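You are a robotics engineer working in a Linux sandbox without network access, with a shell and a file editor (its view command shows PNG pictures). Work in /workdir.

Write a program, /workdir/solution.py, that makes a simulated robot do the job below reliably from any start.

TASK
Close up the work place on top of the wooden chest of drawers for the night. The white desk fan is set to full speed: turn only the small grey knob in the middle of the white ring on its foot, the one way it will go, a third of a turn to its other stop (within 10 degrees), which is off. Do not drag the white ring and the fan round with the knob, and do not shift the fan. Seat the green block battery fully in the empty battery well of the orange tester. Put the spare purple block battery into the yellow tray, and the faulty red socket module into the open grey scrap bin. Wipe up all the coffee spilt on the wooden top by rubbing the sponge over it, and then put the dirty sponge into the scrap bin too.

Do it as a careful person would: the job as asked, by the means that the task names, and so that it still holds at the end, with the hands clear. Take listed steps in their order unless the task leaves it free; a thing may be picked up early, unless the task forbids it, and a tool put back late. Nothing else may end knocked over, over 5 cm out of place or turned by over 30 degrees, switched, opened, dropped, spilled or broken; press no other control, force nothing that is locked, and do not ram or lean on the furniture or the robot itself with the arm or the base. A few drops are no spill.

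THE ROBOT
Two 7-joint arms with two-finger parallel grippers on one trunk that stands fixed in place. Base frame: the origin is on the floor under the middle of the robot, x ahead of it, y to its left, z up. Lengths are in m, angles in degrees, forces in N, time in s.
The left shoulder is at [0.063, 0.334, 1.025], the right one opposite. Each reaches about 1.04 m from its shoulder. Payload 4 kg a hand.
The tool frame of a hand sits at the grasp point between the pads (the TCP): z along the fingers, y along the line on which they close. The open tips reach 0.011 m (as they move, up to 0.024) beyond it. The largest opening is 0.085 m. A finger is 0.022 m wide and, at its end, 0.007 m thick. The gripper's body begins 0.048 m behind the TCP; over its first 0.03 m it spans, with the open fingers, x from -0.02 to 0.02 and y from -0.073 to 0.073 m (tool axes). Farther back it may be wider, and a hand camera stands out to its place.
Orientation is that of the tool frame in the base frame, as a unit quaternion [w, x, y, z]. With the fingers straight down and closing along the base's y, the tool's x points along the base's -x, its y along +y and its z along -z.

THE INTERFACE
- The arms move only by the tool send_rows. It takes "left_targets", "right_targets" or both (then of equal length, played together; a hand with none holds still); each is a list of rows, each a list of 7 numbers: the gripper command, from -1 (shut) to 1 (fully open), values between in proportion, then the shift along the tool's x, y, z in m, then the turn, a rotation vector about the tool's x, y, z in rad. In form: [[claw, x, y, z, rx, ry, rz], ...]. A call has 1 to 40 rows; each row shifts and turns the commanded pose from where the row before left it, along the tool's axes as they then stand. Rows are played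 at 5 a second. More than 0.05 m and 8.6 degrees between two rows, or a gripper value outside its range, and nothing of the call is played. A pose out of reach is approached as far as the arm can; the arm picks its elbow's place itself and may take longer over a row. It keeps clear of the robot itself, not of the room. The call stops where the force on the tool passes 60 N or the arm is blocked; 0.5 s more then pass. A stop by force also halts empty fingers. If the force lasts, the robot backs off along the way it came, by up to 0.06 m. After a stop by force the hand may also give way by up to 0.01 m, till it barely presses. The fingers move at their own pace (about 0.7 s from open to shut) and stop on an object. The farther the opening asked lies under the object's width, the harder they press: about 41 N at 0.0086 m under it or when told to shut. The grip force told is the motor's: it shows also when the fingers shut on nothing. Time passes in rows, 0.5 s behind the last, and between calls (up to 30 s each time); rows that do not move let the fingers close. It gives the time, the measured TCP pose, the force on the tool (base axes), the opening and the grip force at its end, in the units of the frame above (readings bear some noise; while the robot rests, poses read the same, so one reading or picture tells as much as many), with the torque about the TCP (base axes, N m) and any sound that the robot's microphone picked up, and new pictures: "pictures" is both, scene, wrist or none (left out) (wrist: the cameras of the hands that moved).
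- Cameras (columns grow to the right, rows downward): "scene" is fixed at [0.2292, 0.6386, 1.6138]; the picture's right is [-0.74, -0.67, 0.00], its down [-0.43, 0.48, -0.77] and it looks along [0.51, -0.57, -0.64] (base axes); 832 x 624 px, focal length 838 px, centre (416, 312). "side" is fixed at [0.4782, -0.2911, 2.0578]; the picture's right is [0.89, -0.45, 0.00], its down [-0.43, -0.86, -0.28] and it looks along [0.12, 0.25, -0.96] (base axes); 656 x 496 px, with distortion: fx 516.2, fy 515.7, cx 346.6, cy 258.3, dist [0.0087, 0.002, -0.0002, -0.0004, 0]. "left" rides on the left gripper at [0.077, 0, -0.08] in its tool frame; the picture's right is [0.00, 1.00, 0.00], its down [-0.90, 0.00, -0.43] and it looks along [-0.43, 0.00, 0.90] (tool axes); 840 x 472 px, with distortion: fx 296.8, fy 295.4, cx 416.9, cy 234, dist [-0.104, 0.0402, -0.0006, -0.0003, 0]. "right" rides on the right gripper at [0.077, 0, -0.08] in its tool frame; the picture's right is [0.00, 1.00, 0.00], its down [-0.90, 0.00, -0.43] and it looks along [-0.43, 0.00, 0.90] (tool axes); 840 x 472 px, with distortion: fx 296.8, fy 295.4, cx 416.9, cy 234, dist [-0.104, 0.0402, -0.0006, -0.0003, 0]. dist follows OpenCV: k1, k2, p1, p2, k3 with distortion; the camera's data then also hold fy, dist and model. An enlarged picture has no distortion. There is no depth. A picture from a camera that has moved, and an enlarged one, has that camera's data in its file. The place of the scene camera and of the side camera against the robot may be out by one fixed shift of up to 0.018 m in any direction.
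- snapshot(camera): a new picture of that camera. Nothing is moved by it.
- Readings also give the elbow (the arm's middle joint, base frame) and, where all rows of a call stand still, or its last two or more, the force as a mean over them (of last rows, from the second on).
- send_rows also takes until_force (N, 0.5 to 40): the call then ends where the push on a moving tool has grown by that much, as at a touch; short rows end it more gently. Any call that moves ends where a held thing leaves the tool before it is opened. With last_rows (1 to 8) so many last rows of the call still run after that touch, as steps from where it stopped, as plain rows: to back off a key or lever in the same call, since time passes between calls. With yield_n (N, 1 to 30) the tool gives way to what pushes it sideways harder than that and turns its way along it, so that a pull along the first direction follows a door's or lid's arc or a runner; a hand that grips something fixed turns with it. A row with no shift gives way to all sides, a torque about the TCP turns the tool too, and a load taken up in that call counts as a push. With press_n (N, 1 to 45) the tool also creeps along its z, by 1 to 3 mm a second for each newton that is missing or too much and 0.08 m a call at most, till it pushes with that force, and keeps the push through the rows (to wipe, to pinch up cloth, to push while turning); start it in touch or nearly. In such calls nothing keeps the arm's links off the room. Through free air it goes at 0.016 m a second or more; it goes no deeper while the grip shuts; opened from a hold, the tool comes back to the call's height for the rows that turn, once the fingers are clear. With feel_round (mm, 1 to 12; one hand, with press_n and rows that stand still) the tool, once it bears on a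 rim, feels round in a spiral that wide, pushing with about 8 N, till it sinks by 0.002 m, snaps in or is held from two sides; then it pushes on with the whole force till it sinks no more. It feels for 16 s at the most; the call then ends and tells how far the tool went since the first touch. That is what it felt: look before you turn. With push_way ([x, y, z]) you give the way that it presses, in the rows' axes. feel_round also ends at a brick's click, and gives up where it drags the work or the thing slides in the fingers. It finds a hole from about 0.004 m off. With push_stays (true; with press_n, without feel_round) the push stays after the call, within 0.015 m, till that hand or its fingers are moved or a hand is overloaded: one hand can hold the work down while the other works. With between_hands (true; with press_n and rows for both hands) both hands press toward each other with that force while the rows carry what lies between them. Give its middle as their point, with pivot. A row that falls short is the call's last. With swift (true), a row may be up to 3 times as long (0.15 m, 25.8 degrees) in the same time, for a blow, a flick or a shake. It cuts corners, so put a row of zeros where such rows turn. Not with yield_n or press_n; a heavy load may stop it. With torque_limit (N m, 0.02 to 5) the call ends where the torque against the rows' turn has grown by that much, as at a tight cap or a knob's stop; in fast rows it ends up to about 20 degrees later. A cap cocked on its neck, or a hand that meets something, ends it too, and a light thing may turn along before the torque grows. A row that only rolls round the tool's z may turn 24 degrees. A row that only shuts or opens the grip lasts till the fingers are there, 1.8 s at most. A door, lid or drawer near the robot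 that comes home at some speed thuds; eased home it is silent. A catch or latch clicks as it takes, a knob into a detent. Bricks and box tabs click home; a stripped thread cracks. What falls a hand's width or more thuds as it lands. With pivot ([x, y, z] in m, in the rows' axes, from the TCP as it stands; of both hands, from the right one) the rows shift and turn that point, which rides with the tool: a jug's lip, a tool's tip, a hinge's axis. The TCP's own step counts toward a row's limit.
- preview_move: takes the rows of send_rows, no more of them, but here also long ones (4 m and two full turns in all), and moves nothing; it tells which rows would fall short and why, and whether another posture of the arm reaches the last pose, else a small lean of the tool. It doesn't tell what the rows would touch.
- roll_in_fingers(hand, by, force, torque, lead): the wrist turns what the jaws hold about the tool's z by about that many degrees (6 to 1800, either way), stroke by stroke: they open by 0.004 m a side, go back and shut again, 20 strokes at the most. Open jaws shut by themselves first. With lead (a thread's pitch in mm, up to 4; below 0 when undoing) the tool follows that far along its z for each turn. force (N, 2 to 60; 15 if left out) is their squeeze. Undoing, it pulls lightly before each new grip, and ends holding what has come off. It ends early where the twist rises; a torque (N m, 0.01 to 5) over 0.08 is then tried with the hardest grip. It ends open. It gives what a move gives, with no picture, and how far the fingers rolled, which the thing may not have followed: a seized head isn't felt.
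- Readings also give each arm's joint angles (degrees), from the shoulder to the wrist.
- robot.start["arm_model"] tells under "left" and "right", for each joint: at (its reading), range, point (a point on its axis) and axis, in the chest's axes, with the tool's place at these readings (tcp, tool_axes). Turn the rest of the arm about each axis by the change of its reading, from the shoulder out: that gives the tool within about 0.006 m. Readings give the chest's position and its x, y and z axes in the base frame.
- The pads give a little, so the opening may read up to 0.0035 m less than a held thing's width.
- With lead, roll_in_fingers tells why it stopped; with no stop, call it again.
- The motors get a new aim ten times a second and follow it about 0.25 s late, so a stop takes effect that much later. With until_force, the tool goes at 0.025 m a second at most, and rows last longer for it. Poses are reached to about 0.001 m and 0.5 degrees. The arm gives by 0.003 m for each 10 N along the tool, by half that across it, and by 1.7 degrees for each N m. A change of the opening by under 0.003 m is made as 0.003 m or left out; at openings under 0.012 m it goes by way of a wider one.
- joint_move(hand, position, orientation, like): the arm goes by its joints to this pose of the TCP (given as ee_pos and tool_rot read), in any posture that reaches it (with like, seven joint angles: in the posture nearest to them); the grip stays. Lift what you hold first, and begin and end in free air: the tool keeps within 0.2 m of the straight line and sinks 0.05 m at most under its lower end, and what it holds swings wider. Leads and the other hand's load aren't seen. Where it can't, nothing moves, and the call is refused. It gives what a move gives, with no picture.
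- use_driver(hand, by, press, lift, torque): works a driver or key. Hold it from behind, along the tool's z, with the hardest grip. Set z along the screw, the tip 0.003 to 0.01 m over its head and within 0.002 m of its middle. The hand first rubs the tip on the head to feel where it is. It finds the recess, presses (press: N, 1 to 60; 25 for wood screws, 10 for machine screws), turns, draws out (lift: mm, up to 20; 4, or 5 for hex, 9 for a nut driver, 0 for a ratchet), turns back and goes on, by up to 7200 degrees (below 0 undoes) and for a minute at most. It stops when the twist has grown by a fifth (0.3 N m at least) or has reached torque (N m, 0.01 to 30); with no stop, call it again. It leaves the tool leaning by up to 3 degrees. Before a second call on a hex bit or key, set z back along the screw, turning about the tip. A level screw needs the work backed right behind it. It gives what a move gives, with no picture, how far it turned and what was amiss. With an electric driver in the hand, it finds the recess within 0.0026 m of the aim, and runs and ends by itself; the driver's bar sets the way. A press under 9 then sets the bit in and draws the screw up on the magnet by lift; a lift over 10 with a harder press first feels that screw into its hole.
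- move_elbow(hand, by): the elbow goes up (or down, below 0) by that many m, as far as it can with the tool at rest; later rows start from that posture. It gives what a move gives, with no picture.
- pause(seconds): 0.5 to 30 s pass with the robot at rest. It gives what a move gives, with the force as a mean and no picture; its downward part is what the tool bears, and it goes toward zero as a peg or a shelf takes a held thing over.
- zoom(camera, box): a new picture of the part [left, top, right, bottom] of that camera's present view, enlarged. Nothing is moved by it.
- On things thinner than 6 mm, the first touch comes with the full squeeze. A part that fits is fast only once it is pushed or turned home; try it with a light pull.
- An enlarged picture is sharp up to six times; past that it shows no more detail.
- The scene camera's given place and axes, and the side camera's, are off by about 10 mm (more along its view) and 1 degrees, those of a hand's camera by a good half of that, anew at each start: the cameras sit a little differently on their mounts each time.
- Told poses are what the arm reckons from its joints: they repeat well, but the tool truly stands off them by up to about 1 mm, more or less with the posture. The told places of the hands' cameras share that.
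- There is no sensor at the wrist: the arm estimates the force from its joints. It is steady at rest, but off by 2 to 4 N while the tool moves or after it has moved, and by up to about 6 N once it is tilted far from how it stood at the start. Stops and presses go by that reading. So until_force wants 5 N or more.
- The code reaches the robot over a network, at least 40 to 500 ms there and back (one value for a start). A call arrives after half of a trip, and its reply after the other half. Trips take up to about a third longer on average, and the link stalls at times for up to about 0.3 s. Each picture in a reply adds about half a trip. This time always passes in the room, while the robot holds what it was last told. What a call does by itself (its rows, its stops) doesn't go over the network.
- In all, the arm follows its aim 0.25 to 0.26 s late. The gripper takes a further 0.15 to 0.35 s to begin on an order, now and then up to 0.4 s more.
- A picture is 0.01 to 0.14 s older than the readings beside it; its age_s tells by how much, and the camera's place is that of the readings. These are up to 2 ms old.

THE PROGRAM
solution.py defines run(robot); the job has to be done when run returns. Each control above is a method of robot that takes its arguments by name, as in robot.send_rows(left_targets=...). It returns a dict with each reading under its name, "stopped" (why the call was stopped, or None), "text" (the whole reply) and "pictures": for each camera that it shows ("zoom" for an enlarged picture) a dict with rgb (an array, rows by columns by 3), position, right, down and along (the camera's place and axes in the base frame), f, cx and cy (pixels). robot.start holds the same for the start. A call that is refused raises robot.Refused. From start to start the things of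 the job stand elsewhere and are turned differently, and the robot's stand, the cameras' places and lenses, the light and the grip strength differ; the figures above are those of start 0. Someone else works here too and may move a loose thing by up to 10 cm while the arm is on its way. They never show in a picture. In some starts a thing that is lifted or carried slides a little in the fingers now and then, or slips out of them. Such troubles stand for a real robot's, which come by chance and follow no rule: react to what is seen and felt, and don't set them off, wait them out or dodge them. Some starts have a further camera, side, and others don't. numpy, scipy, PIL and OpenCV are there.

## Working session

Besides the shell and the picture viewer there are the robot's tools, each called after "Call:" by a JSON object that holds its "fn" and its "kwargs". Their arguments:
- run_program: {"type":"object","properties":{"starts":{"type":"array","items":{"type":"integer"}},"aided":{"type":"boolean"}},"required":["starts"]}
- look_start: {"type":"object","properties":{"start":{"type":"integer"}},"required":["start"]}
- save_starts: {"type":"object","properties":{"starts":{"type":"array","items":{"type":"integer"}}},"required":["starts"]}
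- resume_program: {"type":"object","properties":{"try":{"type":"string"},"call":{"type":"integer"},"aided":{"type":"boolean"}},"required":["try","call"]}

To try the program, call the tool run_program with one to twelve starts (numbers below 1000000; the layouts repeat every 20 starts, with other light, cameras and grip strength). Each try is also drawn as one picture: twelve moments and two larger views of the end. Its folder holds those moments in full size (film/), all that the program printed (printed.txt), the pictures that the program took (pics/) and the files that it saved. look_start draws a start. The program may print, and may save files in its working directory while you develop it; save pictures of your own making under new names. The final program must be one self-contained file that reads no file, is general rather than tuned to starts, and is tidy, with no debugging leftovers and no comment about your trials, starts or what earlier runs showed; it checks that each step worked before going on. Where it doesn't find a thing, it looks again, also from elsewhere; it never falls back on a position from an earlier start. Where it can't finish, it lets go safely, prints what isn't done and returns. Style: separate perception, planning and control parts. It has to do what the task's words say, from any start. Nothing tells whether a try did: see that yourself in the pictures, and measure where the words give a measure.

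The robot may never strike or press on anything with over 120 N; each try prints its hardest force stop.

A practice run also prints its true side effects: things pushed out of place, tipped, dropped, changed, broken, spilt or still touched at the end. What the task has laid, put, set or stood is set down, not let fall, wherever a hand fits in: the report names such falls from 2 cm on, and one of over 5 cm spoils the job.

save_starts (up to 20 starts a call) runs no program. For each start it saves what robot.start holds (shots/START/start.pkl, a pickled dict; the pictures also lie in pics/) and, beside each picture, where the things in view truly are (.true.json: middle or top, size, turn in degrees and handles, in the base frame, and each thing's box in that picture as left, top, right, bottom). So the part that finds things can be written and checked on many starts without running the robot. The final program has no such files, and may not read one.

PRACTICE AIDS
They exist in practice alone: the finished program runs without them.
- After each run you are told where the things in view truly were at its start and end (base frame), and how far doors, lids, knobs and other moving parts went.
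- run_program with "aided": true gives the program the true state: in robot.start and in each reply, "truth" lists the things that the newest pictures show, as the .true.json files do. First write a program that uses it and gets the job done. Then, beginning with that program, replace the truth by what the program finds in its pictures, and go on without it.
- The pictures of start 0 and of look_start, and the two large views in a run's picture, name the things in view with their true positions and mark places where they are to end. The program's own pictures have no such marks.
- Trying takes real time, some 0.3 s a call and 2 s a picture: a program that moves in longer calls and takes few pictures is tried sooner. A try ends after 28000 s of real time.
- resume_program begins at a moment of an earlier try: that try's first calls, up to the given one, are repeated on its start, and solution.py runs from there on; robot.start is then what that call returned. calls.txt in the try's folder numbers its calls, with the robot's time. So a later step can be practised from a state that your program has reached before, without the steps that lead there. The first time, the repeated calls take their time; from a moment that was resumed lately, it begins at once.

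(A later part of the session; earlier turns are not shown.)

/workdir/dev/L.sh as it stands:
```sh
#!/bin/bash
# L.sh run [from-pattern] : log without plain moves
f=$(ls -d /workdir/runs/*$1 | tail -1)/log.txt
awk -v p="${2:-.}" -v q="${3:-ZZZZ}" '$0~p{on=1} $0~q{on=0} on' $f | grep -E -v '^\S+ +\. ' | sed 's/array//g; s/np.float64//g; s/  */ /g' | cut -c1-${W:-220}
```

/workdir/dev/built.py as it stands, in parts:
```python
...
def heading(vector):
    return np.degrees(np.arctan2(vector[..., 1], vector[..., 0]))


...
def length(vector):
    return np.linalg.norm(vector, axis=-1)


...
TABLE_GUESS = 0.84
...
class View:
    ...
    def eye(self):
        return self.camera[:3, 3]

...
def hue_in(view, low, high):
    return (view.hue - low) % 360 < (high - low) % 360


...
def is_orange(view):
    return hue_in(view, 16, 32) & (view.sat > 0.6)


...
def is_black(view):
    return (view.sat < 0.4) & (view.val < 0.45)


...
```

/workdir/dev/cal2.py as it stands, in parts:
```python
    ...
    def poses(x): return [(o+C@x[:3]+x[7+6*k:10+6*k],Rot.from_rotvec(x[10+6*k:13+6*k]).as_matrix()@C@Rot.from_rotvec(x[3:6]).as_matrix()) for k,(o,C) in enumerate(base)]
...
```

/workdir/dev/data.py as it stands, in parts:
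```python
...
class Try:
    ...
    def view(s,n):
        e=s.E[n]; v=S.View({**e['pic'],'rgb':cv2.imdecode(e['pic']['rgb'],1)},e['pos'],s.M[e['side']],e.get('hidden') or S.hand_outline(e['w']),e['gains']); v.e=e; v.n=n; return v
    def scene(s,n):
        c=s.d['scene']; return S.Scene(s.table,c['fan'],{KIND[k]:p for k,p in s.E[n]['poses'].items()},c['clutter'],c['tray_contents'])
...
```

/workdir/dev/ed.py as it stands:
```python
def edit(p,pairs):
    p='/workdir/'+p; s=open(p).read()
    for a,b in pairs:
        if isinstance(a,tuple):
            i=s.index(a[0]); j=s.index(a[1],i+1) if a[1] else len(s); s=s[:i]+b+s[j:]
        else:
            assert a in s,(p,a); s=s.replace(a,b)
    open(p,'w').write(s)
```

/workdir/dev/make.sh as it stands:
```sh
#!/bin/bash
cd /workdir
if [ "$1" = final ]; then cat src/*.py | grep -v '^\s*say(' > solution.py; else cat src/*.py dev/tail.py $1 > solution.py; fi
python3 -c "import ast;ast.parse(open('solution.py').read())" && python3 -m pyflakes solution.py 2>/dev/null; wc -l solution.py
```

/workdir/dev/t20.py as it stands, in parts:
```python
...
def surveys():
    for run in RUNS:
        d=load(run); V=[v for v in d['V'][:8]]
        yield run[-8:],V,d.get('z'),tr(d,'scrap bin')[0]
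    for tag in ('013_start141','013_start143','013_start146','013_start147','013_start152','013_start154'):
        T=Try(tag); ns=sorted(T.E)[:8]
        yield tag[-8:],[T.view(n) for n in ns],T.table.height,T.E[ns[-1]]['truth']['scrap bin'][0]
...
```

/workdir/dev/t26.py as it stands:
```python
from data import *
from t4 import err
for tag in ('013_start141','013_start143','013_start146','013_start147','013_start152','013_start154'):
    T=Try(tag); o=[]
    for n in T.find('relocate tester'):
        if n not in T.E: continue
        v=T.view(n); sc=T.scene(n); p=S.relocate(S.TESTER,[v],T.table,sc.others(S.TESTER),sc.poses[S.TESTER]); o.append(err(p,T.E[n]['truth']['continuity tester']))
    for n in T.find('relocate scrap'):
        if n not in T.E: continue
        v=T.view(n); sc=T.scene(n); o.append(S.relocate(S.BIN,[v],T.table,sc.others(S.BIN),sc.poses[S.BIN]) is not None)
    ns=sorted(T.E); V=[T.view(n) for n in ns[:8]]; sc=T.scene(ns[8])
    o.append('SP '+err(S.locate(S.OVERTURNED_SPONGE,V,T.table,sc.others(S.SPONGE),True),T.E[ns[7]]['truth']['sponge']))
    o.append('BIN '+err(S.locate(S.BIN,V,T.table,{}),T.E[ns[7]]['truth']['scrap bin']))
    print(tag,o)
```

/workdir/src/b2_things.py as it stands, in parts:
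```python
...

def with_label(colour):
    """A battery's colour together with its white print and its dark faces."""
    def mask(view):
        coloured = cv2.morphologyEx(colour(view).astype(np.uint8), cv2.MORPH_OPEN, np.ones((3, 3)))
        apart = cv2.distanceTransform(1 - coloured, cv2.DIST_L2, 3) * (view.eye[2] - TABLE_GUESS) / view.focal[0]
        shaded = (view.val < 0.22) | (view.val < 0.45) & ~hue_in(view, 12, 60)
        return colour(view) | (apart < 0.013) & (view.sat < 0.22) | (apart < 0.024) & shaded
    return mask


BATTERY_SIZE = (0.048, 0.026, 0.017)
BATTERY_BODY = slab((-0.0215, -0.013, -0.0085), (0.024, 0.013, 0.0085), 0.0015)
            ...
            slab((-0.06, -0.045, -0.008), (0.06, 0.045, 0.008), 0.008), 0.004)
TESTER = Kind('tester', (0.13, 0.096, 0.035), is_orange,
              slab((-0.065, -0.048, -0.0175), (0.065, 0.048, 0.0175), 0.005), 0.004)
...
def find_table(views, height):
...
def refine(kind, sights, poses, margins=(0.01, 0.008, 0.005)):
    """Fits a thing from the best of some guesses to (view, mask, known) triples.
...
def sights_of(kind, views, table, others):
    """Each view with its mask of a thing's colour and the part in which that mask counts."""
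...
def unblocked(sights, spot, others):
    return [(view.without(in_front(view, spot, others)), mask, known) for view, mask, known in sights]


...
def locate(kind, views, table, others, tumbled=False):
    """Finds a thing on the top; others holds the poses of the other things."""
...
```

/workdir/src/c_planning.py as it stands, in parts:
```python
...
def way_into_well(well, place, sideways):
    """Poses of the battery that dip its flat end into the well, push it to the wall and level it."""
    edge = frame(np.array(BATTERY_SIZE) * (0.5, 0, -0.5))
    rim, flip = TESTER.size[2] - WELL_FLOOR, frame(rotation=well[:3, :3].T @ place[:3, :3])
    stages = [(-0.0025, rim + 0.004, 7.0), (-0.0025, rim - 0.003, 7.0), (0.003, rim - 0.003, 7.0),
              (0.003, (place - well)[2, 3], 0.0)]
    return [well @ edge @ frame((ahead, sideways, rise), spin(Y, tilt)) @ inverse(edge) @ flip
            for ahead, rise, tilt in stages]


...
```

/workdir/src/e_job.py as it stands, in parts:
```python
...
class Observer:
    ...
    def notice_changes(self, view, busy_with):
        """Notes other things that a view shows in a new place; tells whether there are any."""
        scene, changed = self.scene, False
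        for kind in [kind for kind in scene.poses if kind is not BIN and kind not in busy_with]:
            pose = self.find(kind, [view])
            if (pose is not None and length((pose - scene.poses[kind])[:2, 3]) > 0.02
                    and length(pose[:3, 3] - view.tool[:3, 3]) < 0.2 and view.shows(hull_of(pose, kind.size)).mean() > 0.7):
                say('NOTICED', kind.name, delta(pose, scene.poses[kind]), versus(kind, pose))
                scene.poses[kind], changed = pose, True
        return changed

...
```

View /workdir/view/m.png

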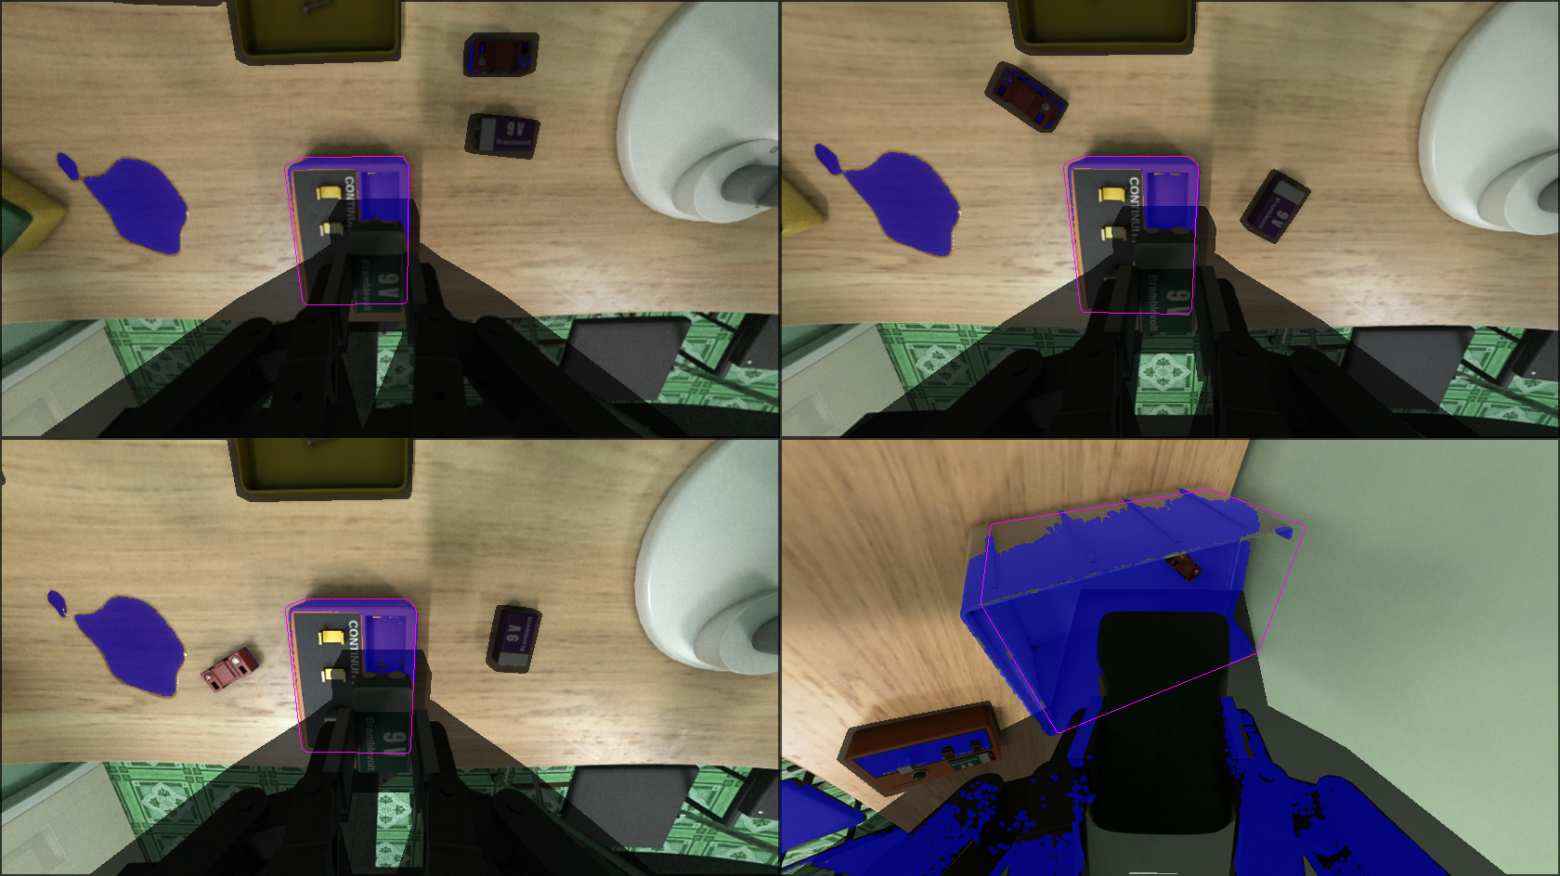

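```bash
cd /workdir/dev && python3 - <<'EOF'
from ed import edit
edit('src/b2_things.py',[
(('def with_label(colour):','BATTERY_SIZE ='),'''def apart_from(view, mask):
    """For each pixel, about how far it lies from a mask, measured on the top."""
    solid = cv2.morphologyEx(mask.astype(np.uint8), cv2.MORPH_OPEN, np.ones((3, 3)))
    return cv2.distanceTransform(1 - solid, cv2.DIST_L2, 3) * (view.eye[2] - TABLE_GUESS) / view.focal[0]


def with_label(colour):
    """A battery's colour together with its white print and its dark faces."""
    def mask(view):
        apart = apart_from(view, colour(view))
        shaded = (view.val < 0.22) | (view.val < 0.45) & ~hue_in(view, 12, 60)
        return colour(view) | (apart < 0.013) & (view.sat < 0.22) | (apart < 0.024) & shaded
    return mask


def with_panel(view):
    """The tester's orange together with its black panel."""
    return is_orange(view) | is_black(view) & (apart_from(view, is_orange(view) & (view.val > 0.55)) < 0.06)


'''),
("(0.13, 0.096, 0.035), is_orange,","(0.13, 0.096, 0.035), with_panel,")])
EOF
python3 t26.py; cat > t28.py <<'EOF'
from t20 import *
for name,V,z,t in surveys():
    table=S.find_table(V,z); P={S.BIN:S.locate(S.BIN,V,table,{})}; p=S.locate(S.TESTER,V,table,P)
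    s=S.unblocked(S.sights_of(S.TESTER,V,table,P),p[:3,3],P)
    print(name[-3:],p[:2,3].round(4),round(S.heading(p[:,0])),round(S.refine(S.TESTER,s,[p])[1]*1000,1),end=' | ')
EOF
python3 t28.py
```

```text
013_start141 [' 0.9  1.1  0.2', True, False, 'SP -0.3  1.0 -0.3!!', 'BIN -1.0  0.6 -0.0!!']
013_start143 [' 1.3 -0.2  0.2!!', True, True, 'SP  0.8  0.2 -1.5!!', 'BIN -0.0 -1.6 -0.2']
013_start146 [' 1.4 -1.1  0.0', ' 1.3 -0.6 -0.2', False, True, True, 'SP -0.1  0.3  0.2!!', 'BIN -1.6 -1.4 -0.1!!']
013_start147 [' 1.2 -1.5 -0.4!!', True, True, 'SP  1.0  1.6  1.1!!', 'BIN  0.4 -1.3  0.3']
013_start152 [' 1.5 -1.4  0.2', True, True, 'SP  0.1  0.7  1.4!!', 'BIN -1.2  0.3  0.9!!']
013_start154 [' 1.0 -0.3  0.4!!', True, True, 'SP -0.4  0.9 -0.0!!', 'BIN -2.4  1.0 -0.7']
101 [ 0.6498 -0.1396] -180 1.4 | 102 [ 0.7003 -0.091 ] -180 1.3 | 103 [ 0.6503 -0.0896] 180 1.5 | 104 [ 0.6496 -0.0903] -180 1.5 | 105 [ 0.652  -0.0401] -180 1.8 | 106 [ 0.7006 -0.0904] -180 1.4 | 108 [ 0.651  -0.0899] -180 1.5 | 109 [ 0.6516 -0.041 ] 180 1.4 | 110 [ 0.7006 -0.0897] -180 1.4 | 114 [ 0.7002 -0.0903] -180 1.6 | 115 [ 0.6505 -0.09  ] -180 1.3 | 116 [ 0.6503 -0.09  ] -180 1.5 | 118 [ 0.6506 -0.1406] 180 1.2 | 119 [ 0.6507 -0.1396] -180 1.6 | 141 [ 0.6502 -0.1381] -180 1.7 | 143 [ 0.6509 -0.0896] 180 1.5 | 146 [ 0.7002 -0.0905] -180 1.3 | 147 [ 0.6511 -0.0918] 180 1.1 | 152 [ 0.651  -0.1403] -180 1.2 | 154 [ 0.7002 -0.0897] -180 1.5 | 
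```

```bash
cd /workdir && sed -i 's/(0.003, rim - 0.003, 7.0),/(0.0035, rim - 0.003, 7.0),/; s/(0.003, (place - well)\[2, 3\], 0.0)\]/(0.003, (place - well)[2, 3], 0.0)]/' src/c_planning.py && dev/make.sh && W=150 dev/L.sh 147 'wipe up' 'press' | head -14;  W=150 dev/L.sh 154 'put the sponge' | tail -32 | head -16; grep -c -E 'MISSED|NOTICED' runs/013_*/log.txt
```

```text
2412 solution.py
[315|182] ===== wipe up the coffee
[315|182] plan sponge ForWiping left w60 p12 sk0 L12 c10 f0 at [0.726 0.15 0.873]
[323|184] relocate sponge 0.5 (([ 0.2, -0.8, 0. ]), ([ 0. , 0. , -0.3]))
[323|184] seen sponge ('err', ([ 1.3, -0.6, -0.2]), 0.3, 'tilt', None)
[323|184] NOTICED green battery (([-119.1, 549.2, -20. ]), ([ 0. , 0. , 114.9])) ('err', ([-118.3, 548. , -19.7]), -64.2, 'tilt', 0)
[323|184] MISSED sponge 0.0736
[324|186] relocate sponge 0.5 (([0.2, 0. , 0. ]), ([0. , 0. , 0.1]))
[324|186] seen sponge ('err', ([ 1.4, -0.6, -0.2]), 0.4, 'tilt', None)
[324|186] plan sponge ForWiping left w60 p12 sk0 L12 c10 f0 at [0.726 0.15 0.873]
[326|188] relocate sponge 0.5 (([-0.3, -0.2, 0. ]), ([ 0. , 0. , -0.1]))
[326|188] seen sponge ('err', ([ 1.1, -0.7, -0.2]), 0.4, 'tilt', None)
[328|190] relocate sponge 0.6 (([0.7, 0.1, 0. ]), ([0. , 0. , 0.2]))
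[328|190] seen sponge ('err', ([ 1.8, -0.6, -0.2]), 0.6, 'tilt', None)
[331|192] relocate sponge 0.8 (([ 0. , -0.1, 0. ]), ([ 0. , 0. , -0.1]))
[330|211] ===== put the sponge into the scrap bin
[330|211] plan on OntoTable left w60 p12 sk0 L12 c49 f0 at [0.646 0.092 0.871]
[338|217] release True (([-0.6, -0.6, 2.7]), ([0.1, 0.1, 0.2])) fall 0 {'centre': [0.649, 0.094, 0.856], 'top_z': 0.872}
[342|220] after {'centre': [0.648, 0.093, 0.856], 'top_z': 0.872}
[342|220] plan sponge IntoBin left w60 p88 sk0 L36 c31 f2 at [0.943 0.307 0.94 ]
[348|223] relocate sponge 4.3 (([-2.9, -1. , 0. ]), ([-0. , 0. , -0.2]))
[348|223] seen sponge False
[348|223] MISSED sponge 0.0739
[351|226] relocate sponge 4.2 (([-3. , -0.9, 0. ]), ([-0. , -0. , 0.1]))
[351|226] seen sponge False
[355|228] search sponge 1 ('err', ([-0.7, 0.1, -0. ]), 0.3, 'tilt', None)
[356|230] search sponge 2 ('err', ([-1.5, 0.4, -0. ]), 0.1, 'tilt', None)
[356|230] plan sponge IntoBin left w60 p88 sk0 L36 c31 f2 at [0.943 0.307 0.94 ]
[360|232] relocate sponge 4.2 (([-0.7, -1.3, 0. ]), ([ 0. , 0. , -0.8]))
[360|232] seen sponge False
[362|234] relocate sponge 4.0 (([-0.4, -1.3, 0. ]), ([ 0. , 0. , -1.1]))
runs/013_start141/log.txt:0
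runs/013_start143/log.txt:0
runs/013_start146/log.txt:1
runs/013_start147/log.txt:3
runs/013_start152/log.txt:0
runs/013_start154/log.txt:1
```

```bash
cd /workdir/dev && python3 - <<'EOF'
from ed import edit
edit('src/e_job.py',[("if (pose is not None and length((pose - scene.poses[kind])[:2, 3]) > 0.02\n","if (pose is not None and 0.02 < length((pose - scene.poses[kind])[:2, 3]) < 0.15\n")])
EOF
./make.sh
```

```text
2412 solution.py
```

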